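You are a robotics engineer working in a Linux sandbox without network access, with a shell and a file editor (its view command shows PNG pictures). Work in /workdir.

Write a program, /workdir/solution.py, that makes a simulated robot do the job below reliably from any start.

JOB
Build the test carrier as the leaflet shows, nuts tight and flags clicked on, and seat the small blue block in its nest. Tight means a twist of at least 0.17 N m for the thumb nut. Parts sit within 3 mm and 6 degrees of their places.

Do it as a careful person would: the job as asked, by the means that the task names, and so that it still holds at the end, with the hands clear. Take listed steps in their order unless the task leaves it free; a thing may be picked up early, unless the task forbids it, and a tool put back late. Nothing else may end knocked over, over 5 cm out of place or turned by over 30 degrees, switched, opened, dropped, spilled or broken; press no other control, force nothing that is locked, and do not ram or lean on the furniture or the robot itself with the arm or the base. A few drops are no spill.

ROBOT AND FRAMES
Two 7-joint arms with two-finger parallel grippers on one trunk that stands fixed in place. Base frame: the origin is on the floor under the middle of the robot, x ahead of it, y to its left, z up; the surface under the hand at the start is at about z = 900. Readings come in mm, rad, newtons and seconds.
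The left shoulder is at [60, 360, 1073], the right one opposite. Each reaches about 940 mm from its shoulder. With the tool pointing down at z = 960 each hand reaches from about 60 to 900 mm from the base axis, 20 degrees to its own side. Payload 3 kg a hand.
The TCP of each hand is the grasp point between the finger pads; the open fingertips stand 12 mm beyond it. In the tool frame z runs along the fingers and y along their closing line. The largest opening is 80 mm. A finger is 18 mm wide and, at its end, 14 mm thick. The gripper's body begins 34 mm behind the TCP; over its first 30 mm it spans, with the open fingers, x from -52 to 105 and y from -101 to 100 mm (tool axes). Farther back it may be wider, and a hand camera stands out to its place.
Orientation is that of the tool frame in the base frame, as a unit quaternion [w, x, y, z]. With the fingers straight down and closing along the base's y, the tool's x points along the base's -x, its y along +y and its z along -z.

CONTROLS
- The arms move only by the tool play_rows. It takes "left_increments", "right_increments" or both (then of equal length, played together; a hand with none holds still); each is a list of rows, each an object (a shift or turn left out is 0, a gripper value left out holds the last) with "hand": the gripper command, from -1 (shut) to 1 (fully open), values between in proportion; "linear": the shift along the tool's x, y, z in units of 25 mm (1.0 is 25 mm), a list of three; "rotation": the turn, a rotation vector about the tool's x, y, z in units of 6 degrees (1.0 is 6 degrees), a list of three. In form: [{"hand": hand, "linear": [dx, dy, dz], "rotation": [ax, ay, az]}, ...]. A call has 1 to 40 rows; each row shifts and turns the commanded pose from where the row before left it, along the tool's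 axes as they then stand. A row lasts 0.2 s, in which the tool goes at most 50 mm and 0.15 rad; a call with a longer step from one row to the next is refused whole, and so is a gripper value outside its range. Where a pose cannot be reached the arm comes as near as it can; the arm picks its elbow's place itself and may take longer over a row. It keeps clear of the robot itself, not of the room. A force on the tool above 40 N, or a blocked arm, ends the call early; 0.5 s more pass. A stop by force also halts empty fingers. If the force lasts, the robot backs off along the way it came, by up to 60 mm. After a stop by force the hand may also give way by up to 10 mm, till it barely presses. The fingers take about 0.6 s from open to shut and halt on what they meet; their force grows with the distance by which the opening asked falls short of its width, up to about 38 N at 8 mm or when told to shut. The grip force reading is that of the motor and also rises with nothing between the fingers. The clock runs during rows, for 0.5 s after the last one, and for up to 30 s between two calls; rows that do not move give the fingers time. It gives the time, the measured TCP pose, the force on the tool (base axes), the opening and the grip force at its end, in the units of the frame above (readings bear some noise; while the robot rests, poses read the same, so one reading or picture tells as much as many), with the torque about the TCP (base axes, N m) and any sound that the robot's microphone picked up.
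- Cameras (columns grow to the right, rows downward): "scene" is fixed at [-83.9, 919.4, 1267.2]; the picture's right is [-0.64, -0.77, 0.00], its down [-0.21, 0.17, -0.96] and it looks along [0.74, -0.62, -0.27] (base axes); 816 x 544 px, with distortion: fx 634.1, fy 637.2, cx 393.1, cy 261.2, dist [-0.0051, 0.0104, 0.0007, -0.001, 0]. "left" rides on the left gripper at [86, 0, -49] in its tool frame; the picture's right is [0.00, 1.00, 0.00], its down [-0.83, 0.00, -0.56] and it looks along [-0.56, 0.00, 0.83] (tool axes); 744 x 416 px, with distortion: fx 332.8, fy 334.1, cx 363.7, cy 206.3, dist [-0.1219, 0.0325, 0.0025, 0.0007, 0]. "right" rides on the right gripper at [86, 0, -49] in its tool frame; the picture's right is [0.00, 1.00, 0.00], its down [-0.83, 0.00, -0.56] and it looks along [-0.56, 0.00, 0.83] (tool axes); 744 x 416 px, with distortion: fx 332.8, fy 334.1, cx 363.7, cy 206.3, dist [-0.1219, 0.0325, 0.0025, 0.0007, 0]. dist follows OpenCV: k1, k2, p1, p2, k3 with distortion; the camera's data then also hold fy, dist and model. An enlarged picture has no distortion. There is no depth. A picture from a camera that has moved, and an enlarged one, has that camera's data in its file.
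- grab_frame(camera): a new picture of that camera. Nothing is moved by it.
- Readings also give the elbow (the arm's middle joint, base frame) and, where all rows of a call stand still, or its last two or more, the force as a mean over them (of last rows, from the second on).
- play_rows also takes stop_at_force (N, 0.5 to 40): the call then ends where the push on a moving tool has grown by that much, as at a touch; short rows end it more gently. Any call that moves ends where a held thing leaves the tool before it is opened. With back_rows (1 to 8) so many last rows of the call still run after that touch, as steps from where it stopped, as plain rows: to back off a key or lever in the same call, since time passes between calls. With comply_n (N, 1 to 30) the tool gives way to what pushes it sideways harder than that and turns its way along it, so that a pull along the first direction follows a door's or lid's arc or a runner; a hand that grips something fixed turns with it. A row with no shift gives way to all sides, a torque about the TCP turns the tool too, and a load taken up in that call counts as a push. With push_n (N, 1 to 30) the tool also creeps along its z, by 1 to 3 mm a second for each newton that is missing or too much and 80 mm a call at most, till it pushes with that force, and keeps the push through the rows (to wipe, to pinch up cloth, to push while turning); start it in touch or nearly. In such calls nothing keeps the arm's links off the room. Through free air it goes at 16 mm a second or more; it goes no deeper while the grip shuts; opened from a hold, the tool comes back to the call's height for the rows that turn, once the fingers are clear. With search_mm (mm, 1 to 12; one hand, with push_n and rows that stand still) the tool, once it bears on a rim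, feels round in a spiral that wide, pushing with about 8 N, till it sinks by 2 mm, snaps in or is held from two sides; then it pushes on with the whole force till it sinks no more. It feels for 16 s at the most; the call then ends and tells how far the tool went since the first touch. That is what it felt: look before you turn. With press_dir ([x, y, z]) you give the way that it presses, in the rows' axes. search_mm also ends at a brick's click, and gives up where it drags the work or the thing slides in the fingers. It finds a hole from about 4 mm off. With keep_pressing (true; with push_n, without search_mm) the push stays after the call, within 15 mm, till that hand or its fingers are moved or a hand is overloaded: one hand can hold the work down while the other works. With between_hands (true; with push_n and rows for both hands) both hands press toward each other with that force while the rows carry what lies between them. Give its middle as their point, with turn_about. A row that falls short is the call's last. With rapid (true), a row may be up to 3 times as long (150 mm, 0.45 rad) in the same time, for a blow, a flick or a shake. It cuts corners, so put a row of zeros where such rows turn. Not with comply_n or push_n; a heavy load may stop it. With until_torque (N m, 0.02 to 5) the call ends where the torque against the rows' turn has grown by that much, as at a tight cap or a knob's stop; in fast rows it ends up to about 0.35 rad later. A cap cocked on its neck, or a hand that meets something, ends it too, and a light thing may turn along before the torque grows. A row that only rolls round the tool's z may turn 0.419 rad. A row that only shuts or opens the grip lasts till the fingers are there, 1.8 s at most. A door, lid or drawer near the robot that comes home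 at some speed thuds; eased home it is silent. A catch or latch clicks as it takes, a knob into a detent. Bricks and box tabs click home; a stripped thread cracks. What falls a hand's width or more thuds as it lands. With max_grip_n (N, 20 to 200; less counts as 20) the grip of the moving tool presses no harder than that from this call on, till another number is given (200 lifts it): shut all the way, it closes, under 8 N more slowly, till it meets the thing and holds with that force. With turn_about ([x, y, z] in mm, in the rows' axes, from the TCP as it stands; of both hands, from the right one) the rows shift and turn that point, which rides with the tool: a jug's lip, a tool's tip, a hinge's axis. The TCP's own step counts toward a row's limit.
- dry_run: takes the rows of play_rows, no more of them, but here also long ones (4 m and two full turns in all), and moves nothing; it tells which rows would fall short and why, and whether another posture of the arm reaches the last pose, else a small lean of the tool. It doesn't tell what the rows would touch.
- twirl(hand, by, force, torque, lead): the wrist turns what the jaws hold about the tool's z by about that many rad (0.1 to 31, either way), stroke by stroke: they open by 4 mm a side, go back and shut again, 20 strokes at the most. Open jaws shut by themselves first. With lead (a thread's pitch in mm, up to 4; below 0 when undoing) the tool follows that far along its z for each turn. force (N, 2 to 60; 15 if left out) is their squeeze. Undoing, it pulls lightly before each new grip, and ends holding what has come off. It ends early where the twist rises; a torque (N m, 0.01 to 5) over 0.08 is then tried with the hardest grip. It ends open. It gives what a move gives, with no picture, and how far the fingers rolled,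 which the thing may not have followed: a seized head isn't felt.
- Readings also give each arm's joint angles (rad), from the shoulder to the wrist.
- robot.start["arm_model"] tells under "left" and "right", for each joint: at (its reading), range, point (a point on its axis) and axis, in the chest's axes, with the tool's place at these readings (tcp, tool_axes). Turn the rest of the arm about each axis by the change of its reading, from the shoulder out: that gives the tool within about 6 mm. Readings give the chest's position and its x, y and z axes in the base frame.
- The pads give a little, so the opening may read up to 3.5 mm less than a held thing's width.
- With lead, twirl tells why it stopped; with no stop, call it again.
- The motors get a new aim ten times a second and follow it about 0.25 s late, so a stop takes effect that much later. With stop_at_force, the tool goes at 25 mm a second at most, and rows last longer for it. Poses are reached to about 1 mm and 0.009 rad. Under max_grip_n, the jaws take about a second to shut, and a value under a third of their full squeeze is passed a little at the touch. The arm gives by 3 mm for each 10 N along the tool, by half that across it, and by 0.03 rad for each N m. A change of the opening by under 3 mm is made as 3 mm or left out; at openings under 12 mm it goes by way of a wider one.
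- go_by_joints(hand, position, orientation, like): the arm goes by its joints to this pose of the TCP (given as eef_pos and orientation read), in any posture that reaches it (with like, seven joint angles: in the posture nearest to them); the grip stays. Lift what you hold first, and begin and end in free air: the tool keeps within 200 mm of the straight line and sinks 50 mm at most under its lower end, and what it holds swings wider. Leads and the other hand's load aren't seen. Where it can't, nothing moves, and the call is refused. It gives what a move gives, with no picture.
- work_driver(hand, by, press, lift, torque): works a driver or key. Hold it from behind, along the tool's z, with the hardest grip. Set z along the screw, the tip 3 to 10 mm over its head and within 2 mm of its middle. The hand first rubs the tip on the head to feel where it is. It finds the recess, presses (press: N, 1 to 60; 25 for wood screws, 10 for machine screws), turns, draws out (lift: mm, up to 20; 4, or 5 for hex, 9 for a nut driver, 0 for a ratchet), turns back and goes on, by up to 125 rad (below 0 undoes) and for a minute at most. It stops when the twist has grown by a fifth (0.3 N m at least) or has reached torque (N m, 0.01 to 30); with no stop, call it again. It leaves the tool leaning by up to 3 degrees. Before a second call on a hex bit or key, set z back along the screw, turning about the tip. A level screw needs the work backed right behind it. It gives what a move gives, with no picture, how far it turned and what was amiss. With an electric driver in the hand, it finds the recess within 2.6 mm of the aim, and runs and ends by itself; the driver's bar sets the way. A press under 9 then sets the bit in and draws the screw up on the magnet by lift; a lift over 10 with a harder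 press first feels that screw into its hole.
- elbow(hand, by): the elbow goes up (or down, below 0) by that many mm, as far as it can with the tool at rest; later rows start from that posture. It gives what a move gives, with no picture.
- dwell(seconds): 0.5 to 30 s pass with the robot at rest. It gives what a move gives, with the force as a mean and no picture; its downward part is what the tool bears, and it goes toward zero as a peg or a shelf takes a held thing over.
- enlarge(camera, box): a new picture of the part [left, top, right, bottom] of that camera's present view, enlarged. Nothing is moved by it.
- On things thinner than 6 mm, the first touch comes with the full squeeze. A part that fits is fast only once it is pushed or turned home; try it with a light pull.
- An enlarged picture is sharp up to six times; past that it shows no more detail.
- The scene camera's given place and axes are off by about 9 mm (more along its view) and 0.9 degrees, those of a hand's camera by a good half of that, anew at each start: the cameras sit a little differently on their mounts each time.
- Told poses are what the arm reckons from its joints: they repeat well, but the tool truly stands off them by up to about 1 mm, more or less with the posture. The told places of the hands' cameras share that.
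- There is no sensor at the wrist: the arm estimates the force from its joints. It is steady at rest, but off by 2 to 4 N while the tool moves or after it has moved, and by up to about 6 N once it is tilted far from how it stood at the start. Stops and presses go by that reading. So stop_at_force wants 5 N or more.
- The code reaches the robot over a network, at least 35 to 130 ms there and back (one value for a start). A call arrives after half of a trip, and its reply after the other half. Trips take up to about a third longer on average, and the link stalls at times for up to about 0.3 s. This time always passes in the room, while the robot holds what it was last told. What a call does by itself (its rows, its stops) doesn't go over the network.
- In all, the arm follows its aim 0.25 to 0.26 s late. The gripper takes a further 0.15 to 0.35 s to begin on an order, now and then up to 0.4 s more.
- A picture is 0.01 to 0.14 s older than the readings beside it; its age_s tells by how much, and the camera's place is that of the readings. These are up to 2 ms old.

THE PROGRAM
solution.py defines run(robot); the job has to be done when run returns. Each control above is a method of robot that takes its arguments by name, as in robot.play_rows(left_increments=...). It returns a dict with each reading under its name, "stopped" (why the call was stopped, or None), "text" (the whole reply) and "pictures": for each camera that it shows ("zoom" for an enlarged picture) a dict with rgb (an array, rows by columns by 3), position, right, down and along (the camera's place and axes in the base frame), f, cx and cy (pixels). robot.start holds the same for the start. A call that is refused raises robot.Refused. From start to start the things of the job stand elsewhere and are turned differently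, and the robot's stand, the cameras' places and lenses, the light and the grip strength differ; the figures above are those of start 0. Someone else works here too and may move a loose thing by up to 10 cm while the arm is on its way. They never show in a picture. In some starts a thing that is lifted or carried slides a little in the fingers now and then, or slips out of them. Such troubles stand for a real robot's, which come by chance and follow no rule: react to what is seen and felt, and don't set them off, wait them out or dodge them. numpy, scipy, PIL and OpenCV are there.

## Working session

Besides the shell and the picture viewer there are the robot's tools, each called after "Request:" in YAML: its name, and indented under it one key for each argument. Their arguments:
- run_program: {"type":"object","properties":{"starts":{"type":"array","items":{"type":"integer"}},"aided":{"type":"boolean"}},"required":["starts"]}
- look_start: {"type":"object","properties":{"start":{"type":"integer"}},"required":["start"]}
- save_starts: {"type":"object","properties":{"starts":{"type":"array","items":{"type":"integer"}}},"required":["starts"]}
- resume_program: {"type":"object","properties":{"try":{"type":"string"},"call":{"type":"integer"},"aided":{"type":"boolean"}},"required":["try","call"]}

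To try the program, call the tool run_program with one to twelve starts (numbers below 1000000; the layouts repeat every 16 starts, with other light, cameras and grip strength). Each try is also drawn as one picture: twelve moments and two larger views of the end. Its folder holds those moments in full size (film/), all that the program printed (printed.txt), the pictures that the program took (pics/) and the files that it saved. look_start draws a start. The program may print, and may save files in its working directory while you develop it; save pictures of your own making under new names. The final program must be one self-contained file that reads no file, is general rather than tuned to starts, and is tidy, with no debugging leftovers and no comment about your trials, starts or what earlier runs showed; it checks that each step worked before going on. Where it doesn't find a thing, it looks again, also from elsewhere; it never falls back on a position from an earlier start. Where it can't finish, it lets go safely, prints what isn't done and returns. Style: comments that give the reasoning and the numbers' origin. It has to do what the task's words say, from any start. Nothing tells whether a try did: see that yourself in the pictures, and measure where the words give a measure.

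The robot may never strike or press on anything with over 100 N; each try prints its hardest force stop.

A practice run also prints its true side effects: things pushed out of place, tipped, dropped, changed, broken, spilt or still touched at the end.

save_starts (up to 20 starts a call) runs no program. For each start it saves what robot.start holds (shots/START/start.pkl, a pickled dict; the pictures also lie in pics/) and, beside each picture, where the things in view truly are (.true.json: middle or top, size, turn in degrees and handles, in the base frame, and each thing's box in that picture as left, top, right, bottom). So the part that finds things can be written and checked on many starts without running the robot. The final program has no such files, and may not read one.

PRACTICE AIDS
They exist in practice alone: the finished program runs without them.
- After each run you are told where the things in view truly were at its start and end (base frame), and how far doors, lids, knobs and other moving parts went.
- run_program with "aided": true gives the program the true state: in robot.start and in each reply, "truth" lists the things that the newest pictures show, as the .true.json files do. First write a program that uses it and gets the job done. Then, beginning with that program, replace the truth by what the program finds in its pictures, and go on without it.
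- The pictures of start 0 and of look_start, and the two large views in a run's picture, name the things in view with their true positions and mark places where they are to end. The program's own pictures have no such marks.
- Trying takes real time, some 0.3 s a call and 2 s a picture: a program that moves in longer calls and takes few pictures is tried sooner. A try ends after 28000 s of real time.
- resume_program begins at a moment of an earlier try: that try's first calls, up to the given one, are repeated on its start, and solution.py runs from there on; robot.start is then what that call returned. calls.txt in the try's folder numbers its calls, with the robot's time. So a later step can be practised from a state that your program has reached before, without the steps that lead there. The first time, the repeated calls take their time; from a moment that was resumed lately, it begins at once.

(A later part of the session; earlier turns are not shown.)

```bash
cd /workdir; cat src/40_arm* src/50_plan*
```

```text
# ---------------------------------------------------------------------------------------- arms

DOWN = turn('y', 180)   # the tool with its fingers straight down and its camera towards -x
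FULL_FRAME = [0, 0, 744, 416]

# What stands out from the fingers, in the tool frame, measured in pictures of the hand.
HAND = [box((-19, 19), (-102, 102), (-64, -34)), box((-24, 24), (-102, 102), (-100, -64)),   # body
        box((-53, -24), (-17, 17), (-85, -47)),     # plug
        box((73, 111), (-16, 16), (-86, -48)),      # camera
        box((24, 80), (-10, 10), (-100, -68)),      # its stalk
        box((-24, 24), (-100, 92), (-165, -100)),   # lead and guide handle
        cylinder(45, (-260, -100))]                 # last link
# The links' lengths follow from the arm model's joint points.
UPPER_ARM, FOREARM, WRIST_ASIDE, WRIST_BEHIND = 326.6, 392.8, 88.0, 207.0
LINK_RADIUS, BULGE = 55.0, 75.0   # the forearm bulges to its left at the wrist
LONGEST_STRETCH = UPPER_ARM + FOREARM - 4   # just short of the straight arm
SCANT = -2.0    # the least room that will do: it leaves the hand 2 mm
PLENTY = 22.0   # more room than this makes no difference


class Cloud:
    """Points all over some things, to measure room against. For work around one place, low
    points far from it are left out: no part of the arm comes down there."""

    def __init__(self, things, place=None):
        points = np.vstack([np.zeros((0, 3))] + [thing.points() for thing in things])
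        if place is not None:
            points = points[4 * (points[:, 2] - COUNTER) > np.hypot(*(points[:, :2] - place[:2, 3]).T) - 125]
        self.points = points[np.argsort(points[:, 2])].T.astype(np.float32, order='C')

    def above(self, z):
        return self.points[:, np.searchsorted(self.points[2], np.float32(z - PLENTY)):]

    def gap(self, solids, pose):
        """How near the solids of something at this pose come to a point or to the counter."""
        lowest, back = min(solid.lowest(pose) for solid in solids), inverse(pose).astype(np.float32)
        least = min(PLENTY, lowest - COUNTER)
        points = back[:3, :3] @ self.above(lowest) + back[:3, 3:]
        bounds = np.array([solid.bounds for solid in solids], np.float32) + np.float32([[[-PLENTY]], [[PLENTY]]])
        points = points[:, ((points > bounds[:, 0].min(0)) & (points < bounds[:, 1].max(0))).all(0)]
        for solid, (low, high) in zip(solids, bounds):
            near = points[:, ((points > low) & (points < high)).all(0)]
            if near.size:
                least = min(least, solid.distance(near.T).min())
        return least

    def link_gap(self, start, end):
        """The same for a link of the arm between two points."""
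        points = self.above(min(start[2], end[2]) - LINK_RADIUS) - np.float32(start)[:, None]
        link = np.float32(end - start)
        aside = points - link[:, None] * np.clip(link @ points / (link @ link), 0, 1)
        return np.sqrt((aside * aside).sum(0).min(initial=1e6)) - LINK_RADIUS


class Arm(Thing):
    """One arm with its gripper and camera. As a thing it is the tool frame, which carries parts."""

    def __init__(self, robot, side, readings):
        self.robot, self.side, self.readings, self.on = robot, side, readings, None
        self.camera = Thing(None, nominal_mount())
        self.aim = self.pose   # rows start from the pose last asked for, not from the one reached
        model = robot.start['arm_model'][side]
        self.shoulder = np.add(readings['chest position'], model['point'][0])
        self.outward = np.sign(self.shoulder[1])
        self.waiting = shift(340, 520 * self.outward, 1250) @ DOWN   # out of the other arm's way
        # The last joint turns with the tool's yaw against the arm's own heading.
        limits = np.degrees(model['range'][6]) * np.sign(model['axis'][6][2])
        self.middle_roll, self.most_roll = limits.mean(), np.ptp(limits) / 2 - 14

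    @property
    def local(self):
        w, *xyz = self.readings[self.side + '_orientation']
        pose = shift(*self.readings[self.side + '_eef_pos'])
        pose[:3, :3] = Rotation.from_quat([*xyz, w]).as_matrix()
        return pose

    @property
    def opening(self):
        return self.readings[self.side + '_width']

    @property
    def is_squeezing(self):
        return self.readings[self.side + '_finger_force'] > 3   # open fingers read 0.1 N

    # Poses are blended as place, roll, tilt and lean, so that the last joint stays in its range.

    def numbers(self, pose):
        axes = pose @ DOWN
        roll = wrap(heading(axes[:, 0]) - heading(pose[:3, 3] - self.shoulder) - self.middle_roll)
        return np.array([*pose[:3, 3], roll, np.degrees(np.arcsin(-axes[2, 0])), heading(axes[2, 2:0:-1])])

    def pose_of(self, numbers):
        yaw = numbers[3] + heading(numbers[:3] - self.shoulder) + self.middle_roll
        return shift(*numbers[:3]) @ turn('z', yaw) @ turn('y', numbers[4]) @ turn('x', numbers[5]) @ DOWN

    def between(self, start, end, step, angle):
        """The poses after start up to end, at most a step and an angle apart."""
        first = self.numbers(start)
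        way = self.numbers(end) - first
        # The hand swings with the arm, and fastest where it passes nearest to the shoulder.
        headings = heading((first[:3] + np.linspace(0, 1, 17)[:, None] * way[:3] - self.shoulder).T)
        swing = np.abs(16 * wrap(np.diff(headings)) + way[3]).max()
        count = int(max(np.linalg.norm(way[:3]) / step, np.hypot(swing + abs(way[5]), way[4]) / angle)) + 1
        return [self.pose_of(first + way * k / count) for k in range(1, count + 1)]

    def joints(self, tool):
        """Where the last joint and the wrist are for this tool pose."""
        axis = tool[:3, 2]
        last = tool[:3, 3] - WRIST_BEHIND * axis
        back = self.shoulder - last
        return last, last + WRIST_ASIDE * unit(back - (back @ axis) * axis)

    def stretch(self, tool):
        return np.linalg.norm(self.joints(tool)[1] - self.shoulder)

    def reserve(self, tool):
        """How far within the arm's reach a pose is; below 0 it is out of reach. More than 340 mm
        over the middle, the hand would meet the other arm where that one waits."""
        stretch = self.stretch(tool)
        return min(LONGEST_STRETCH - stretch, stretch - 290, tool[1, 3] * self.outward + 340,
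                   self.most_roll - abs(self.numbers(tool)[3]))

    def links(self, tool):
        """The ends of the wrist's and the forearm's links for this tool pose, with the elbow up."""
        last, wrist = self.joints(tool)
        stretch, ahead = self.stretch(tool), unit(wrist - self.shoulder)
        along = (stretch ** 2 + UPPER_ARM ** 2 - FOREARM ** 2) / (2 * stretch)
        aside = np.sqrt(max(0.0, UPPER_ARM ** 2 - along ** 2))
        elbow = self.shoulder + along * ahead + aside * unit((0, 0, 1) - ahead[2] * ahead)
        bulge = wrist + BULGE * unit(np.cross(ahead, tool[:3, 2]))
        return (last, wrist), (wrist, elbow), (bulge, (wrist + elbow) / 2)

    def room(self, tools, opening, cloud, hopeless=SCANT):
        """The least room that the arm has at any of these poses, beyond what the errors of seeing
        and moving need. The fingers' place is known best and they have to work close to things,
        so their millimetres count threefold. Once it is less than hopeless, no more is measured."""
        def rooms():
            yield from map(self.reserve, tools)
            for tool in tools:
                yield cloud.gap(HAND, tool) - 4
                yield 3 * (cloud.gap(fingers(round(opening)).solids, tool) - 1)
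                yield min(cloud.link_gap(*ends) for ends in self.links(tool)) - 6

        least = PLENTY
        for room in rooms():
            least = min(least, room)
            if least < hopeless:
                break
        return least

    def call(self, control, **arguments):
        try:
            reply = getattr(self.robot, control)(**arguments)
        except self.robot.Refused as refusal:
            raise Trouble(f'the robot has refused a call ({refusal})') from refusal
        self.readings.update(reply)
        if reply['stopped'] or control == 'twirl':
            self.aim = self.pose
        if 'left the tool' in (reply['stopped'] or ''):
            raise Slip(f'a part has slipped out of the {self.side} hand')
        return reply

    def play(self, rows, **options):
        """Plays rows, in as many calls as they need, and gives the last reply."""
        for first in range(0, len(rows), 40):
            reply = self.call('play_rows', **{self.side + '_increments': rows[first:first + 40]}, **options)
            if reply['stopped']:
                break
        return reply

    def follow(self, poses, opening=None, stop_at=None):
        """Goes through the poses, one to a row. With stop_at it ends at a push of so many
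        newtons; without, it has to get there."""
        rows = []
        for before, after in zip([self.aim] + poses, poses):
            step = inverse(before) @ after
            rows.append({'linear': list(step[:3, 3] / 25),
                         'rotation': list(Rotation.from_matrix(step[:3, :3]).as_rotvec(degrees=True) / 6)})
        if opening is not None:
            rows[0]['hand'] = opening / 40 - 1
        # The arm lags: two still rows let it come to rest.
        reply = self.play(rows, stop_at_force=stop_at) if stop_at else self.play(rows + [{}, {}])
        if stop_at and reply['stopped']:   # the robot's aim is then the point of the way that the tool has reached
            nearest = min(poses, key=lambda pose: np.linalg.norm((pose - self.pose)[:3, 3]))
            self.aim = raised(nearest, self.pose[2, 3] - nearest[2, 3])
            return reply
        miss = np.linalg.norm((self.pose - poses[-1])[:3, 3])
        if reply['stopped'] or miss > 8:
            self.aim = self.pose
            raise Trouble(f"the {self.side} hand stopped {miss:.0f} mm short ({reply['stopped']})")
        self.aim = poses[-1]
        return reply

    def move(self, *goals, speed=200, **how):
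        """Goes straight from goal to goal, at speed mm/s."""
        poses = [self.aim]
        for goal in goals:
            poses += self.between(poses[-1], goal, speed / 5, 7)
        return self.follow(poses[1:], **how)

    def glide(self, *goals, **how):
        """A move from free air. It counts from where the tool is, which takes out the arm's error."""
        self.aim = self.pose
        return self.move(*goals, **how)

    def roll(self, angle, lead=0.0):
        """Turns the tool about its z, and follows a thread of this pitch."""
        count = int(abs(angle) / 23) + 1   # a row may roll by 24 degrees
        return self.follow([self.aim @ turn('z', angle * k / count) @ shift(z=lead * angle / 360 * k / count)
                            for k in range(1, count + 1)])

    def grip(self, opening):
        return self.play([{'hand': opening / 40 - 1}])

    def look(self):
        """A picture from the hand's camera. An enlarged one comes without distortion."""
        picture = self.call('enlarge', camera=self.side, box=FULL_FRAME)['pictures']['zoom']
        return View(picture, self.pose, self.camera, self.opening)


# ------------------------------------------------------------------------------------ planning

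CARRY = COUNTER + 100      # a carried part's underside: over the bar's cups and the carrier's nuts
OVER_ALL = COUNTER + 340   # a hand this high clears the leaflet and the bottles
ALL_ROUND = tuple(range(0, 360, 15))
GRASP_PLAY, RELEASE_PLAY = 15, 9   # the fingers open this much wider than the part
AMPLE = 7.0                # room that leaves nothing to wish for
RELAY = 40.0               # the cost of setting a part down to grasp it anew
LEAST_TILT = -16           # with the camera tilted lower, a part and its seat are seen too flat to aim
# How far the tool can tilt close to the counter, till the camera or the plug would touch it.
TILT_RANGES = (-32, 55), (-24, 50), (-16, 45)


class Grip(NamedTuple):
    """How a part is held: the pads close on its width at height over its underside, with the
    line that lies depth beyond the TCP, at one of the offsets along the part's x. At a pinch
    they may grip spare mm higher, and askew by skew degrees, which turns the part as they close."""
    width: float
    height: float
    depth: float
    spare: float
    offsets: tuple = (0,)
    skew: float = 8


# Parts are held by their tops, so that the fingertips stay over the nest's rim and the nuts when
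# the part is home. The puck is held by its nest, off the middle so that the fingers miss its pins.
GRIPS = {
    BRACKET: Grip(28, 2.5, 8.5, 1.5, (0, 22, -22, 44, -44), 12),
    SPACER: Grip(18, 12, 8, 3),
    PUCK: Grip(54.6, 18.5, 6.5, 3, (17, -17)),
    WASHER: Grip(18, 1.5, 7.5, 1.5),
    NUT: Grip(25, 21.5, 6.5, 3),
    FLAG: Grip(15, 20.5, 6.5, 3),
    BLOCK: Grip(45, 39.5, 5, 4, (0, 13, -13), 28),
}


class Seat(NamedTuple):
    """Where a part goes: a pose on its base. It meets its stud, pin or nest at mouth mm over that
    pose, and may be let go at any of the heights in slides, to slide the rest of the way."""
    shape: Shape
    base: Thing
    local: np.ndarray
    mouth: float
    slides: tuple = (0,)

    @property
    def pose(self):
        return self.base.pose @ self.local

    def claim(self, part):
        """Takes a part that has been found in this seat as being there. Only a nut can be lower."""
        off = inverse(self.pose) @ part.pose
        yaw = heading(off[:, 0])
        skew = wrap(yaw, self.shape.period) if self.shape.period else 0
        if part.is_upright() and np.hypot(*off[:2, 3]) < 3 and off[2, 3] < 2.5 and abs(skew) < 6:
            sunk = min(0.0, off[2, 3]) * (self.shape is NUT)
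            part.put(self.pose @ shift(z=sunk) @ turn('z', yaw - skew), self.base)


def tilt_of(held):
    """How far the tool has to tilt for a part that it holds at this pose to stand upright."""
    return heading((-held[2, 2], held[0, 2]))


def effort(arm, tool):
    """What speaks against a pose: a nearly straight arm feels badly, and a long roll takes time."""
    roll = abs(arm.numbers(tool)[3] - arm.numbers(arm.pose)[3])
    return 0.2 * max(0.0, arm.stretch(tool) - 675) + 0.01 * roll


def squeeze(room):
    """What speaks against a pose with so little room."""
    return 2.5 * max(0.0, AMPLE - room) + 10 * max(0.0, -room)


def cheapest(options, *further_costs):
    """Of options (cost, choice), the choice whose cost plus further costs is least, with that sum.
    The further costs are dear to work out, so choices that cannot win are passed over."""
    best, least = None, np.inf
    for total, choice in sorted(options, key=lambda option: option[0]):
        for further_cost in further_costs:
            if total < least:
                total += further_cost(choice)
        if total < least:
            best, least = choice, total
    return best, least


def plan_placing(arm, held, seat, cloud):
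    """For a part that sits in the hand at pose held: by how much to turn it about its seat's axis
    and how far over the seat to let go (None if there is no way), and what that costs."""
    if seat.mouth and tilt_of(held) < LEAST_TILT:
        return None, np.inf
    width, rise = GRIPS[seat.shape].width, CARRY - seat.pose[2, 3]
    tools = {yaw: seat.pose @ turn('z', yaw) @ inverse(held) for yaw in range(0, 360, seat.shape.period or 15)}

    def tightness(choice):
        way = [raised(tools[choice[0]], z) for z in (choice[1], (choice[1] + rise) / 2, rise)]
        room = arm.room(way, width + RELEASE_PLAY, cloud)
        if room > SCANT:
            room = min(room, arm.room(way[:1], width - 1, cloud))
        return squeeze(room) if room > SCANT else np.inf

    costs = {yaw: effort(arm, raised(tool, rise)) for yaw, tool in tools.items()}
    return cheapest([(costs[yaw] + 0.4 * (slide - seat.slides[0]), (yaw, slide))
                     for yaw in tools for slide in seat.slides], tightness)


def is_alike_all_round(part):
    return not part.shape.period and abs(part.pose[2, 2]) > 0.7


class Grasp:
    """A way to take a part. Its bends say how it departs from the plain grasp from straight above:
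    offset along the part, skew, tilt about the closing line, lean across it, a shallower hold,
    a wider opening, and a step aside on the way up, as from under the leaflet."""
    COSTS = np.array([0.25, 0.8, 0.35, 1.2, 1.5, 0.3, 0.3])   # for each mm or degree of a bend
    STRIDES = np.array([8, 6, 8, 5, 2, 4, 25])                # telling changes of the bends

    def __init__(self, arm, part, yaw, bends):
        grip = GRIPS[part.shape]
        most = np.array([max(grip.offsets), grip.skew, 60, 14, grip.spare, 80 - GRASP_PLAY - grip.width, 60])
        least = np.array([*-most[:4], 0, -8, -most[6]])
        self.arm, self.part, self.yaw, self.bends = arm, part, yaw, np.clip(bends, least, most)
        offset, skew, tilt, lean, shallow, wider, self.aside = self.bends
        self.opening = grip.width + GRASP_PLAY + wider
        line = part.pose @ turn('z', yaw) @ shift(offset, 0, grip.height + shallow)
        line = line @ turn('y', heading(line[2, 2::-2]))   # from above, also if the part lies on its side
        tool = line @ turn('z', skew) @ turn('y', tilt) @ turn('x', lean) @ DOWN @ shift(z=-grip.depth)
        # A thin part that lies on the counter itself is taken with the very tips.
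        tips = min(pad.lowest(tool) for pad in fingers(round(self.opening)).solids)
        self.tool = raised(tool, max(0.0, COUNTER + 1.2 - tips))
        self.needs_tips = part.points()[:, 2].max() < COUNTER + 7
        # The way up: first straight, till the fingertips are clear of the part's place.
        step = self.aside * unit(self.tool[:2, 1])
        rise = max(60, CARRY - min(solid.lowest(part.pose) for solid in part.shape.solids))
        stops = [(0, 0), (0, 16)] + [(0.5, 26), (1, 36)] * bool(self.aside)
        self.lifts = [shift(*(share * step), z) for share, z in stops + [(1, 55), (1, rise)]]
        self.way = [lift @ self.tool for lift in self.lifts]
        self.price = np.abs(self.bends) @ self.COSTS + effort(arm, self.way[-1])
        if is_alike_all_round(part):   # then a skew is only another yaw
            self.price -= abs(skew) * self.COSTS[1]
        self.room, self.cost = -np.inf, np.inf

    def weigh(self, everything, others, hopeless=-15.0):
        """Works out the room and the cost among all things, and all others than the part."""
        self.room = self.arm.room(self.way, self.opening, everything, hopeless)
        if self.room >= hopeless:
            self.room = min(self.room, self.arm.room(self.way[:1], GRIPS[self.part.shape].width, others, hopeless))
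            for lift in self.lifts[2:4] if self.aside else ():
                self.room = min(self.room, others.gap(self.part.shape.solids, lift @ self.part.pose) - 3)
        self.cost = self.price + squeeze(self.room)
        return self

    def improved(self, clouds, tries, chance):
        """The best grasp that so many small changes at random lead to."""
        best = self
        for _ in range(tries):
            change = chance.normal(size=7) * self.STRIDES * (chance.random(7) < 0.4) * chance.uniform(0.1, 1)
            bends = np.where(chance.random(7) < 0.1, 0, best.bends + change)   # some bends prove needless
            other, hopeless = Grasp(self.arm, self.part, self.yaw, bends), min(best.room, AMPLE) - 4
            if other.price < best.cost and other.weigh(*clouds, hopeless).cost < best.cost and other.room >= hopeless:
                best = other
        return best


def clouds_for(part, things):
    return Cloud(things, part.pose), Cloud([thing for thing in things if thing is not part], part.pose)


def plan_grasp(arms, part, seat, things, failed=(), thorough=True):
    """The best grasp of a part (None if there is no room for any), and its cost. If it may be, it
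    is one that takes the part straight to its seat, or else one that can set it down upright.
    Grasps like those that have failed are shunned."""
    clouds, onward_costs = clouds_for(part, things), {}
    at_seat = seat and Cloud([thing for thing in things if thing is not part], seat.pose)

    def onward(grasp):
        if grasp.room <= SCANT:
            return np.inf
        kind = grasp.arm, grasp.yaw * (not is_alike_all_round(part)), *grasp.bends[:5].round()
        if kind not in onward_costs:
            held = inverse(grasp.tool) @ part.pose
            relay = RELAY + 2 * abs(tilt_of(held) - np.clip(tilt_of(held), *TILT_RANGES[0]))
            direct = plan_placing(grasp.arm, held, seat, at_seat)[1] if seat and part.pose[2, 2] > 0.7 else np.inf
            onward_costs[kind] = min(direct, relay)
        return onward_costs[kind]

    def handicap(grasp):   # changing arms takes time
        alike = [other.arm is grasp.arm and np.abs(other.tool - grasp.tool)[:3, :3].max() < 0.4 for other in failed]
        return 4 * (grasp.arm is not arms[0]) + 20 * sum(alike)

    def seeds(lean, wider):
        yaws = range(0, 360, 15 if is_alike_all_round(part) else part.shape.period or 180)
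        return [Grasp(arm, part, yaw, (offset, 0, tilt, lean, 0, wider, 0)) for arm in arms for yaw in yaws
                for offset in GRIPS[part.shape].offsets for tilt in (0, 12, -12, 24, -24, 36, 45, 55)]

    pool = seeds(0, 0)
    best, cost = cheapest([(grasp.price + handicap(grasp), grasp) for grasp in pool],
                          lambda grasp: squeeze(grasp.weigh(*clouds).room), onward)
    if thorough and not (best and best.room > AMPLE - 2):
        # Where it is tight, many grasps are bent a little, and the more promising ones further.
        if not best:
            pool += [grasp.weigh(*clouds) for lean in (-10, 10) for grasp in seeds(lean, -7)]
        chance = np.random.default_rng(0)
        for count, tries in ((24, 20), (10, 40), (5, 80), (3, 150)):
            pool = sorted(pool, key=lambda grasp: grasp.cost + handicap(grasp))[:count]
            pool = [grasp.improved(clouds, tries, chance) for grasp in pool]
        best, cost = cheapest([(grasp.cost + handicap(grasp), grasp) for grasp in pool + [best] if grasp], onward)
    return best, cost


def ways_to_stand(part):
    """The ways to set down a part that is in a hand: by how many degrees it falls short of
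    standing upright, and the pose in the tool frame of the level spot under it."""
    needed = tilt_of(part.local)
    for tilt in {np.clip(needed, *limits) for limits in TILT_RANGES}:
        tool = turn('y', tilt) @ DOWN
        points = apply(tool @ part.local, part.shape.points)
        under = inverse(tool) @ shift(*points[:, :2].mean(0), points[:, 2].min())
        yield abs(needed - tilt), part.local if tilt == needed else under


def plan_staging(arms, part, seat, others, bare_spots):
    """Where and how to set down a part that is in a hand, so that it can be grasped well from
    there: the tool's pose, and by how many degrees the part then falls short of standing upright."""
    arm, shape, cloud = part.on, part.shape, Cloud(others)
    gaps = KDTree(cloud.points[:2].T).query(bare_spots[:, :2])[0] - shape.radius
    ways, options = list(ways_to_stand(part)), []
    for number, ((x, y, bare), gap) in enumerate(zip(bare_spots, gaps)):
        spot = shift(x, y, COUNTER) @ turn('z', 37 * number)   # each spot is tried with another turn
        if bare > shape.radius + 10 and gap > 12:
            cost = 0.3 * max(0, 70 - gap) + 0.2 * max(0, 50 - bare) + 0.02 * apart(spot, part.pose)
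            options += [(cost + 2 * short, spot, short, held) for short, held in ways]

    def feasible():
        for cost, spot, short, held in sorted(options, key=lambda option: option[0]):
            placing, more = plan_placing(arm, held, Seat(shape, Thing(None, spot), np.eye(4), 0), cloud)
            if placing:
                yield cost + more, (spot, spot @ turn('z', placing[0]) @ inverse(held), short)

    def regrasp(choice):
        there = Thing(shape, choice[0])
        return min(plan_grasp(arms, there, seat, others + [there], thorough=False)[1], 10 * RELAY)

    best, _ = cheapest(itertools.islice(feasible(), 25), regrasp)
    if not best:
        raise Trouble(f'there is no room to set the {shape.name} down')
    return best[1:]


def plan_route(arm, goal, things):
    """Poses that lead to the goal clear of everything: straight if that will do, else higher up
    or by a place nearer the robot, where the hand does its turning."""
    cloud = Cloud([thing for thing in things if thing.on is not arm])
    loads = [thing for thing in things if thing.on is arm]
    start, opening = arm.pose, arm.opening if loads else 80

    def room(tool):
        gaps = [cloud.gap(load.shape.solids, tool @ load.local) for load in loads]
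        return min([arm.room([tool], opening, cloud, -np.inf)] + gaps)

    first, last = arm.numbers(start), arm.numbers(goal)
    routes = [[goal]]
    for z in (max(first[2], last[2]), CARRY + 90, OVER_ALL):
        routes.append([raised(start, z - first[2]), raised(goal, z - last[2]), goal])
        for x, y in itertools.product((600, 480, 360), (-150, 0, 150, 300)):
            turning = [arm.pose_of(np.r_[x, y * arm.outward, z, ends[3:]]) for ends in (first, last)]
            routes += [turning + [goal], turning + [raised(goal, z - last[2]), goal],
                       [raised(start, z - first[2])] + turning + [goal]]
    routes.sort(key=lambda route: sum(np.linalg.norm((b - a)[:3, 3]) for a, b in zip([start] + route, route)))
    # Near its ends a route cannot have much more room than they have.
    ends = [(end[:3, 3], room(end) - 2) for end in (start, goal)]
    for wanted in (12, 4):
        for route in routes:
            poses = (pose for a, b in zip([start] + route, route) for pose in arm.between(a, b, 15, 8))
            if all(room(pose) >= min(wanted, *(least + 0.05 * np.linalg.norm(pose[:3, 3] - place)
                                               for place, least in ends)) for pose in poses):
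                return route
    raise Trouble(f'the {arm.side} hand has no clear way to {goal[:3, 3].round()}')


def plan_look(arm, point, height, things, avoid=()):
    """A tool pose at this height from which the camera looks at the point, as steeply as may be
    and not from the side of any of the poses to avoid; None if there is none."""
    options = []
    for yaw, tilt in itertools.product(ALL_ROUND, (20, 10, 0, -10, -20)):
        tool = shift(z=height) @ turn('z', yaw) @ turn('y', tilt) @ DOWN
        eye = tool @ arm.camera.local
        spot = eye[:3, 3] + eye[:3, 2] * (point[2] - eye[2, 3]) / eye[2, 2]
        tool = shift(*(point - spot)) @ tool
        if all(tool[:3, 1] @ other[:3, 1] < 0.5 for other in avoid):
            options.append((0.2 * (20 - tilt) + effort(arm, tool), tool))
    cloud = Cloud(things)
    return cheapest(options, lambda tool: 0.0 if arm.room([tool], 80, cloud) > 12 else np.inf)[0]
```

```bash
cd /workdir; cat src/60_bench*; cat dev/hook.py dev/off.py dev/lg.sh dev/exp.sh build.sh; ls dev runs
```

```text
# ----------------------------------------------------------------------- keeping track of things

# What is looked for after the jig and the leaflet: shape, how many, and on what height it stands.
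# Large things come first, so that their details are not taken for small parts.
OBSTACLES = ((CUP, 3), (MEASURE, 1))
PARTS = ((BRACKET, 1, REST), (PUCK, 1, 0), (BLOCK, 1, 0), (NUT, 2, 0), (FLAG, 2, 0), (RAIL, 1, 0),
         (SPACER, 2, 0), (WASHER, 2, REST))
WORK_AREA = (300, 1050), (-450, 550)
LOOKOUTS = ((450, 260, OVER_ALL, 12), (450, 100, OVER_ALL, 12), (620, 100, OVER_ALL - 20, 6),
            (620, 260, OVER_ALL - 20, 6))   # x, y to the arm's own side, z and tilt
GOOD_MATCH = 0.55   # a thing in its place matches with 0.7 to 1, a wrong place with up to 0.4


def around(pose, reach):
    return [(middle - reach, middle + reach) for middle in pose[:2, 3]]


class Bench:
    """What is known of the things on the counter, and the looking that keeps it up to date."""

    def __init__(self, robot):
        readings = dict(robot.start)
        self.arms = [Arm(robot, side, readings) for side in ('left', 'right')]   # the one at work first
        self.seen, self.lost, self.jig, self.bare_spots = [], [], None, None

    @property
    def things(self):
        """The things whose places are known."""
        return [thing for thing in self.seen if not any(lost in thing.carriers() for lost in self.lost)]

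    def others(self, part):
        return [thing for thing in self.things if thing is not part]

    def all(self, shape):
        return [thing for thing in self.seen if thing.shape is shape]

    def lose(self, thing):
        """Notes that a thing is not where it was thought to be."""
        thing.put(thing.pose)
        self.lost.append(thing)

    def load(self, arm):
        """The part in this hand, if any. If the fingers have shut on nothing, it is lost."""
        for part in self.things:
            if part.on is arm and arm.opening < 1.5:
                self.lose(part)
            if part.on is arm:
                return part
        return None

    def go(self, arm, goal, opening=80):
        """Takes a hand to the goal by a clear way. An empty one opens meanwhile."""
        opening = None if self.load(arm) else opening
        arm.glide(*plan_route(arm, goal, self.things), opening=opening)

    def travel(self, arm, goal, opening=80):
        """The same, after the other hand has made room."""
        if arm is not self.arms[0]:
            self.go(self.arms[0], self.arms[0].waiting)
            self.arms.reverse()
        self.go(arm, goal, opening)

    def look_at(self, place, heights, arms, earlier=()):
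        """A view of a place from another side than the earlier views, or None if none can be had."""
        for height, arm in itertools.product(heights, arms):
            tool = plan_look(arm, place[:3, 3], height, self.things, [view.tool for view in earlier])
            if tool is not None:
                self.travel(arm, tool)
                return arm.look()
        return None

    def look_round(self, place, heights):
        """Up to three views of a place from different sides."""
        views = []
        while len(views) < 3 and (view := self.look_at(place, heights, list(self.arms), views)):
            views.append(view)
        return views

    def overview(self, arm):
        views = []
        for x, y, z, tilt in LOOKOUTS:
            self.travel(arm, shift(x, 10 + y * arm.outward, z) @ turn('y', tilt) @ DOWN)
            views.append(arm.look())
        find_fingers(views)
        return views

    def calibrate(self, views):
        """Fits the cameras' mounts so that all these views agree on the jig and on the fingers."""
        freedom = {view.camera: (3, 3, 3, 0.6, 0.6, 0.6) for view in views}
        freedom[self.jig] = (5, 5, 0.5, 0, 0, 3)
        return fit([(view, thing) for view in views for thing in (self.jig, view.fingers)], freedom, (4, 2.5, 1.5, 1))

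    def search(self, shape, near, **how):
        """Looks for one more thing of this shape from several sides, first near a place and then
        all over the counter. Gives it with the views that show it."""
        grid = [shift(x, y, COUNTER) for x in (520, 760) for y in (-250, 0, 250, 480)]
        heights = (CARRY + 110, OVER_ALL) if self.all(LEAFLET) else (OVER_ALL,)
        for place in [shift(*near[:2, 3], COUNTER)] + sorted(grid, key=lambda place: apart(place, near)):
            if views := self.look_round(place, heights):
                overhead = Overhead(views, *around(place, 150 + shape.radius), self.all(LEAFLET))
                for thing in overhead.find(shape, 1, self.things, **how):
                    return thing, views
        raise Trouble(f'the {shape.name} is nowhere to be seen')

    def gather(self, overhead, shape, count, **how):
        """Finds so many things of a shape: in the overhead picture, or else by looking again."""
        self.seen += overhead.find(shape, count, self.things, **how)
        while len(self.all(shape)) < count:
            self.seen.append(self.search(shape, shift(600, 100), **how)[0])
        return self.all(shape)

    def survey(self):
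        """Finds all things, and with the jig's pattern the true places of the hands' cameras."""
        left, right = self.arms
        for arm in self.arms:
            arm.move(raised(arm.pose, max(0.0, OVER_ALL - arm.pose[2, 3])))
        self.go(right, right.waiting)
        views = self.overview(left)
        self.jig, = self.gather(Overhead(views, *WORK_AREA, []), JIG, 1, least=0.9)
        self.calibrate(views)
        views += self.overview(right)
        self.calibrate(views)
        self.gather(Overhead(views, (300, 1000), (-100, 900), []), LEAFLET, 1, yaws=np.arange(-110, -69, 1.5), least=0.9)
        for arm in right, left:   # only a close view tells a camera's turn from its shift
            view = self.look_at(raised(self.jig.pose, DECK), (CARRY + 20, CARRY + 70), [arm])
            if view:
                self.calibrate([view])
        settle(self.all(LEAFLET)[0], views, [], 8.0)
        overhead = Overhead(views, *WORK_AREA, self.all(LEAFLET))
        for shape, count in OBSTACLES:
            self.seen += overhead.find(shape, count, self.things)
        for shape, count, height in PARTS:
            self.gather(overhead, shape, count, stances=[shift(z=COUNTER + height)])
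            if shape is BRACKET:
                self.seen.append(Thing(REST_BAR, raised(self.all(BRACKET)[0].pose, -REST)))
        self.bare_spots = overhead.bare_spots([thing for thing in self.things if thing.shape in GRIPS])

    def refresh(self, view, part):
        """Brings the places of a part and its neighbours up to date; says whether it is still there."""
        for thing in self.others(part):
            near = apart(thing.pose, part.pose) < 130 + thing.shape.radius
            if near and thing.on is None and thing.shape not in (REST_BAR, RAIL):
                before = thing.pose
                if settle(thing, [view], self.things, 3.0) < GOOD_MATCH:
                    thing.put(before)
        before = part.pose
        if settle(part, [view], self.things) >= GOOD_MATCH:
            return True
        part.put(before)
        return False

    def relocate(self, part, heights=()):
        """Finds a part that has been moved or has fallen. It may rest in any of its stances, on the
        counter, on something near or at one of these heights, or it may lean on something."""
        levels = {COUNTER, *heights}
        for thing in self.things:
            can_bear = thing.on or thing.shape in (JIG, REST_BAR, RAIL, PUCK)
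            if can_bear and apart(thing.pose, part.pose) < 110 + thing.shape.radius:
                levels |= {thing.pose[2, 3] + solid.bounds[1][2, 0] for solid in thing.shape.solids}
        stances = [raised(stance, z) for z in {round(z) for z in levels} for stance in part.shape.stances()]
        found, views = self.search(part.shape, part.pose, stances=stances)
        resting = found.pose
        fit([(view, found) for view in views], {found: (2, 2, 3, 10, 10, 3)}, (4, 2.5, 1.5, 1), self.things)
        change = inverse(resting) @ found.pose
        leans = np.linalg.norm(change[:3, 3]) > 2.5 or np.linalg.norm(change[:2, 2]) * part.shape.radius > 2.5
        part.put(found.pose if leans else resting)
        self.lost.remove(part)

    def relocate_jig(self):
        """Finds the jig after it has been moved, by the uppermost large thing of the carrier."""
        marker = max(self.jig_marks(), key=lambda thing: thing.pose[2, 3])
        found, _ = self.search(marker.shape, marker.pose, stances=[shift(z=marker.pose[2, 3])], least=0.9)
        if found.pose[:3, 0] @ marker.pose[:3, 0] < 0:
            found.put(found.pose @ turn('z', 180))
        self.jig.put(found.pose @ inverse(marker.pose) @ self.jig.pose)
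        self.lost.remove(self.jig)

    def jig_marks(self):
        return [self.jig] + [thing for thing in self.seen if thing.on is self.jig and thing.shape in (BRACKET, PUCK)]

    def find_jig(self, view, doubtful=None):
        """Measures where the jig stands, by its belt and by the large parts on it, but for a
        doubtful one. Says whether it is still about where it was."""
        marks = [thing for thing in self.jig_marks() if thing is not doubtful]
        before = [thing.local for thing in marks]
        self.jig.put(raised(self.jig.pose, COUNTER - self.jig.pose[2, 3]))
        freedom = {thing: (0.3, 0.3, 0.2, 0, 0, 0.4) for thing in marks} | {self.jig: (3, 3, 0.6, 0, 0, 2)}
        if fit([(view, thing) for thing in marks], freedom, (3, 2, 1), self.things) >= GOOD_MATCH:
            return True
        for thing, local in zip(marks, before):
            thing.local = local
        return False

    def check_jig(self, view):
        if not self.find_jig(view):
            self.lose(self.jig)
            raise Trouble('the jig is not where it was')

    def find_hold(self, view, part, guesses=()):
        """Measures how a part sits in the fingers. It starts from how it sat last and from the
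        other guesses; if none matches well, the part may have slid or swung between the pads."""
        arm, line = part.on, shift(z=GRIPS[part.shape].depth)
        best, best_match = part.local, 0.0

        def attempt(start):
            nonlocal best, best_match
            hold = Thing(None, line, arm)
            part.local, part.on = inverse(line) @ start, hold
            match = fit([(view, part)], {hold: (0.8, 0.25, 0.8, 1, 2, 1)}, (2.5, 1.5, 1, 0.6))
            part.put(part.pose, arm)
            # Seen edge-on, all of a flat part's edges would fall on any one line in the picture.
            is_edge_on = part.shape.height < 6 and abs(tilt_of(part.local) + CAMERA_ELEVATION) < 6
            if match > best_match + 0.03 and not is_edge_on:
                best, best_match = part.local, match

        for guess in (part.local, *guesses):
            attempt(guess)
        stride = min(10, 200 / part.shape.radius)   # degrees that move the part's ends by 3.5 mm
        slips = ([turn('y', s * k * stride) for k in (1, 2, 3, 4) for s in SIDES]
                 + [shift(z=z) for z in (3, -3, 6)] + [shift(x) for x in (3, -3)])
        for _ in range(2):
            start = best
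            for slip in slips if best_match < 0.8 else ():
                attempt(line @ slip @ inverse(line) @ start)
        part.local = best
        return best_match

    def check_hold(self, view, part, guesses=()):
        if not self.load(part.on):
            raise Slip(f'the {part.shape.name} has slipped out')
        if self.find_hold(view, part, guesses) < GOOD_MATCH:
            raise Trouble(f'the {part.shape.name} cannot be made out between the fingers')


# ======================================================================= DEV HOOK (not in the final program)
import time as _time, pickle as _pickle, os as _os, traceback as _tb
np.set_printoptions(precision=2, suppress=True, linewidth=200)
class _D: quiet=False; job=None; n=0; shots=[]; truth=None; calls=0; t0=_time.time(); log=None; fits=[]; robot=None
def _log(*a):
    if _D.log is None: _D.log=open('log.txt','w')
    print(*a,file=_D.log,flush=True)
def _desc(T): return np.r_[T[:3,3],Rotation.from_matrix(T[:3,:3]).as_euler('ZYX',degrees=True)].round(1)
def _delta(T): return np.r_[T[:3,3],np.degrees(Rotation.from_matrix(T[:3,:3]).as_rotvec())].round(2)
_call0=Arm.call
def _call(self,control,**k):
    t=_time.time(); _D.calls+=1; h=self.side
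    try: r=_call0(self,control,**k)
    except Trouble as e:
        _log('  #%d %s %s RAISED %s'%(_D.calls,h[0],control,e),self.numbers(self.pose).round(1),'w',self.opening,self.readings.get('stopped')); raise
    if control=='enlarge': _D.reply=r; return r
    rows=k.get(h+'_increments',[]); hand=[x['hand'] for x in rows if 'hand' in x]
    extra=[l for l in r['text'].split('\n') if not l.startswith(('clock','left_','right_','chest','left joints','right joints','stops so far','truth')) and l.strip()]
    _log('  #%d t%.0f %s %s n%d%s%s'%(_D.calls,r['clock'],h[0],control[:5],len(rows),' hand%.0f'%((hand[0]+1)*40) if hand else '',' stop%g'%k['stop_at_force'] if 'stop_at_force' in k else ''),self.numbers(self.pose).round(1),'F',r[h+'_ft_force'],'w',r[h+'_width'],'(%.0fs)'%(_time.time()-t),' | '.join(extra)[:300])
    return r
Arm.call=_call
_NAMES={'jig':'belt jig','bracket':'belt bracket','puck':'carrier puck','spacer':'spacer','washer':'washer','block':'small block','thumb nut':'thumb nut','flag':'sensor flag'}
_look0=Arm.look
def _look(self):
    v=_look0(self); r=_D.reply; p=r['pictures']['zoom']
    v.rgb=p['rgb']; v.n=_D.n; _D.n+=1; v.truth=r.get('truth')
    state=[(t.shape.name,t.pose.copy(),t.on is self) for t in _D.job.things]
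    _pickle.dump(dict(pic={k:p[k] for k in('rgb','f','cx','cy')},tool=self.pose,mount=self.camera.local.copy(),opening=self.opening,side=self.side,truth=v.truth,things=state),open('view%03d.pkl'%v.n,'wb'))
    _log('  #%d look %d'%(_D.calls,v.n),self.side,*[l for l in r['text'].split('\n') if 'heard' in l])
    return v
Arm.look=_look
def _err(view,thing):
    c=[t for t in (view.truth or []) if t['name']==_NAMES.get(thing.shape.name)]
    if not c: return ''
    mid=apply(thing.pose,(0,0,thing.shape.height/2)); t=min(c,key=lambda t:np.linalg.norm(t['centre']-mid))
    return 'ERR %s yaw %.1f truetilt %s'%((mid-t['centre']).round(1),wrap(heading(thing.pose[:,0])-t['yaw'],thing.shape.period or 1e-6),t.get('tilt'))
def _draw(view,things,others):
    im=cv2.resize((255*(view.rgb[...,::-1]/255.)**0.7).astype(np.uint8),None,fx=2,fy=2,interpolation=cv2.INTER_CUBIC)
    for t in things:
        P=view.visible_edges(t,others)[0] if t.shape.name!='fingers' else apply(t.pose,t.shape.edges[:,:3])
        if len(P):
            for u in view.project(P)[0]: cv2.circle(im,(int((u[0]+.5)*32-8),int((u[1]+.5)*32-8)),14,(0,255,0),-1,cv2.LINE_AA,4)
    cv2.imwrite('o%03d.jpg'%view.n,im)
_fit0=fit
def fit(sightings,freedom,reaches,others=()):
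    m=_fit0(sightings,freedom,reaches,others)
    if not _D.quiet and len(sightings)<=3 and hasattr(sightings[0][0],'n'):
        v=sightings[0][0]
        _log('     fit v%d %.2f'%(v.n,m),*['%s %s %s;'%(t.shape.name,_desc(t.pose),_err(v,t)) for _,t in sightings if t.shape.name!='fingers'])
        v.drawn=getattr(v,'drawn',set())|{t for _,t in sightings}; _draw(v,v.drawn,others)
    return m
def _wrap(owner,name,after=None):
    f=getattr(owner,name)
    def g(self,*a,**k):
        _log('>',name,*[x.shape.name for x in a if hasattr(x,'shape') and isinstance(x.shape,Shape)][:1],'[%.0f real, %.0f cpu]'%(_time.time()-_D.t0,_time.process_time()))
        r=f(self,*a,**k)
        if after: after(self,r,*a)
        return r
    setattr(owner,name,g)
def _after_survey(job,r):
    for t in job.things: _log('    thing',t.shape.name,_desc(t.pose)[:4])
def _after_cal(job,r,views): _log('    cal %.2f'%r,_desc(job.jig.pose)[:4],*[(a.side,_delta(inverse(nominal_mount())@a.camera.local)) for a in job.arms])
def _after_grasp(job,g,*a): _log('    grasp',g.arm.side,'yaw',g.yaw,'bends',g.bends.round(1),'room %.1f cost %.1f'%(g.room,g.cost))
def _after_reloc(job,r,part,*a): _log('    found',part.shape.name,_desc(part.pose),'truth',[(t['centre'],t['yaw'],t.get('tilt')) for t in (_D.reply.get('truth') or []) if t['name']==_NAMES.get(part.shape.name)])
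_fh0=Job.find_hold
def _fh(self,view,part,guesses=()):
    exp=part.local; _D.quiet=True; m=_fh0(self,view,part,guesses); _D.quiet=False; L=shift(z=GRIPS[part.shape].depth)
    _log('    hold v%d %.2f'%(view.n,m),'moved',_delta(inverse(L)@part.local@inverse(exp)@L),_desc(part.pose),_err(view,part)); view.drawn=getattr(view,'drawn',set())|{part}; _draw(view,view.drawn,self.things)
    return m
Job.find_hold=_fh
for _n,_a in dict(survey=_after_survey,calibrate=_after_cal,search=None,relocate=_after_reloc,relocate_jig=None,click_on=None,choose_grasp=_after_grasp,pick=None,place=None,set_aside=None,inspect=None,tighten=None,ease_past=None).items(): _wrap(Job,_n,_a)
_init0=Job.__init__
def _init(self,robot): _init0(self,robot); _D.job=self
Job.__init__=_init
_print0=print
def print(*a,**k):
    _print0(*a,**k)
    if 'file' not in k: _log('!!!',*a)
_run0=run
def run(robot):
    try: _run0(robot)
    except Exception: print(_tb.format_exc())
    _log('END [%.0f real, %.0f cpu]'%(_time.time()-_D.t0,_time.process_time()))
import sys,glob,pickle,json,time,os
import numpy as np, cv2
np.set_printoptions(precision=2,suppress=True,linewidth=200)
for f in sorted(glob.glob('/workdir/src/*.py')): exec(compile(open(f).read(),f,'exec'))
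def qpose(p,q):
    T=shift(*p); T[:3,:3]=Rotation.from_quat([*q[1:],q[0]]).as_matrix(); return T
def pinhole(p):
    if 'dist' not in p: return p
    K=np.array([[p['f'],0,p['cx']],[0,p['fy'],p['cy']],[0,0,1]]); N=K.copy(); N[1,1]=p['f']
    return dict(rgb=cv2.undistort(p['rgb'],K,np.array(p['dist']),None,N),f=p['f'],cx=p['cx'],cy=p['cy'])
def mkview(s,cams):
    h=s['hand']; r=s['read']; p=pinhole(s['pic'])
    v=View(p,qpose(r[h+'_eef_pos'],r[h+'_orientation']),cams[h],r[h+'_width']); v.rgb=p['rgb']; v.tag=s['tag']; v.hand=h
    return v
def cams(): return {h:Thing(None,nominal_mount()) for h in ('left','right')}
def load(path,c=None):
    c=c or cams(); return [mkview(s,c) for s in pickle.load(open(path,'rb'))],c
def survey(n): return load(glob.glob(f'/workdir/runs/01[12]_start{n}/shots.pkl')[0])
def cal0():
    x=np.load('/workdir/dev/cal0_tool.npy'); a=np.arctan2(.5615,.8275)
    A0=np.array([[0,1,0],[-np.cos(a),0,-np.sin(a)],[-np.sin(a),0,np.cos(a)]])
    T=shift(*(np.array([85.6,0,-48.5])+x[4:7])); T[:3,:3]=(Rotation.from_rotvec(x[7:10]).as_matrix()@A0).T; return T
SH={'belt jig':'JIG','belt bracket':'BRACKET','carrier puck':'PUCK','spacer':'SPACER','washer':'WASHER','small block':'BLOCK','thumb nut':'NUT','sensor flag':'FLAG'}
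def truth(n):
    T={}
    for c in ('scene','left','right'):
        for t in json.load(open(f'/workdir/shots/{n%16}/pics/000_{c}.true.json'))['things']: T[(t['name'],tuple(t['centre']))]=t
    out=[]
    for t in T.values():
        if t['name'] in SH:
            s=globals()[SH[t['name']]]; out.append(Thing(s,shift(*t['centre'][:2],COUNTER+(REST if s in(BRACKET,WASHER) else 0))@turn('z',t['yaw'])))
    return out
def draw(v,things,others=(),z=1,gamma=0.7,crop=None):
    im=(255*(v.rgb[...,::-1]/255.)**gamma).astype(np.uint8)
    im=cv2.resize(im,None,fx=z,fy=z,interpolation=cv2.INTER_CUBIC)
    for t in things:
        P=v.visible_edges(t,others)[0] if t is not v.fingers else apply(t.pose,t.shape.edges[:,:3])
        if len(P):
            for u in v.project(P)[0]: cv2.circle(im,(int((u[0]+.5)*z*16-8),int((u[1]+.5)*z*16-8)),16,(0,255,0),-1,cv2.LINE_AA,4)
    return im
def desc(T):
    return np.r_[T[:3,3],Rotation.from_matrix(T[:3,:3]).as_euler('ZYX',degrees=True)]
def delta(T): return np.r_[T[:3,3],np.degrees(Rotation.from_matrix(T[:3,:3]).as_rotvec())]
def grid(ims,out,cols=2):
    h=max(i.shape[0] for i in ims); w=max(i.shape[1] for i in ims)
    M=np.zeros(((len(ims)+cols-1)//cols*h,cols*w,3),np.uint8)
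    for k,i in enumerate(ims): M[k//cols*h:k//cols*h+i.shape[0],k%cols*w:k%cols*w+i.shape[1]]=i
    cv2.imwrite(out,M)
NAMES={s.name:s for s in (JIG,REST_BAR,RAIL,BRACKET,SPACER,PUCK,WASHER,NUT,FLAG,BLOCK,CUP,MEASURE,LEAFLET)}
def runview(run,n):
    d=pickle.load(open(f'/workdir/runs/{run}/view{n:03d}.pkl','rb'))
    v=View(d['pic'],d['tool'],Thing(None,d['mount']),d['opening']); v.rgb=d['pic']['rgb']; v.truth=d['truth']; v.side=d['side']
    v.things=[Thing(NAMES[a],b) for a,b,c in d['things']]; v.held=[t for t,(a,b,c) in zip(v.things,d['things']) if c]
    return v
def rect(v,F,u,w,k=1.5):
    a,b=np.meshgrid(np.arange(u[0],u[1],1/k),np.arange(w[1],w[0],-1/k))
    uv=v.project(apply(F,np.c_[a.ravel(),b.ravel(),0*a.ravel()]))[0].astype(np.float32).reshape(*a.shape,2)
    return cv2.remap(v.rgb[...,::-1].copy(),uv[...,0],uv[...,1],cv2.INTER_CUBIC)
#!/bin/sh
# lg.sh RUN from-pattern to-pattern
awk -v a="$2" -v b="$3" 'index($0,a){p=1} p{print} p&&b!=""&&index($0,b){exit}' runs/$1/log.txt | sed 's/stopped in row \([0-9]*\) ([a-z]* hand): the force on the tool changed by as much.*/STOP(force) row \1/; s/play_ //; s/  */ /g; s/\[ /[/g; s/ truetilt/ tt/g' | cut -c1-${W:-200}
#!/bin/sh
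# exp.sh FILE: src + hook + an experiment's run()
cd /workdir; cat src/*.py dev/hook.py $1 > solution.py; python -m py_compile solution.py
#!/bin/sh
# build.sh [dev]: concatenates src into solution.py
cd /workdir; cat src/*.py > solution.py
[ "$1" = dev ] && cat dev/hook.py >> solution.py
python -m py_compile solution.py && wc -l solution.py
dev:
cal0_cam.npy
cal0_mix.npy
cal0_tool.npy
cals.pkl
e1.py
e2.py
e3.py
e4.py
e5.py
e6.py
e7.py
e8.py
e9.py
exp.sh
g1.py
g2.py
g3.py
g4.py
hook.py
lg.sh
mont.py
off.py
sv.py
sv2.py
sv3.py
t1.py
t10.py
t11.py
t12.py
t13.py
t14.py
t15.py
t2.py
t3.py
t4.py
t5.py
t6.py
t7.py
t8.py
t9.py
vis0.py
xlib.py

runs:
002_start0
003_start0
004_start0
005_start0
006_start0
007_start0
008_start0
010_start0
010_start13
010_start15
010_start8
011_start1
011_start2
011_start3
011_start4
012_start0
012_start10
012_start11
012_start12
012_start13
012_start14
012_start15
012_start5
012_start6
012_start7
012_start8
012_start9
013_start11
013_start13
013_start2
013_start9
014_start13
015_start13
016_start13
017_start13
018_start11
018_start13
018_start2
018_start9
019_start11
019_start13
019_start14
019_start2
019_start3
019_start9
020_start3
021_start32
021_start33
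021_start34
021_start36
021_start37
021_start38
021_start39
021_start40
021_start42
021_start44
021_start46
021_start47
```

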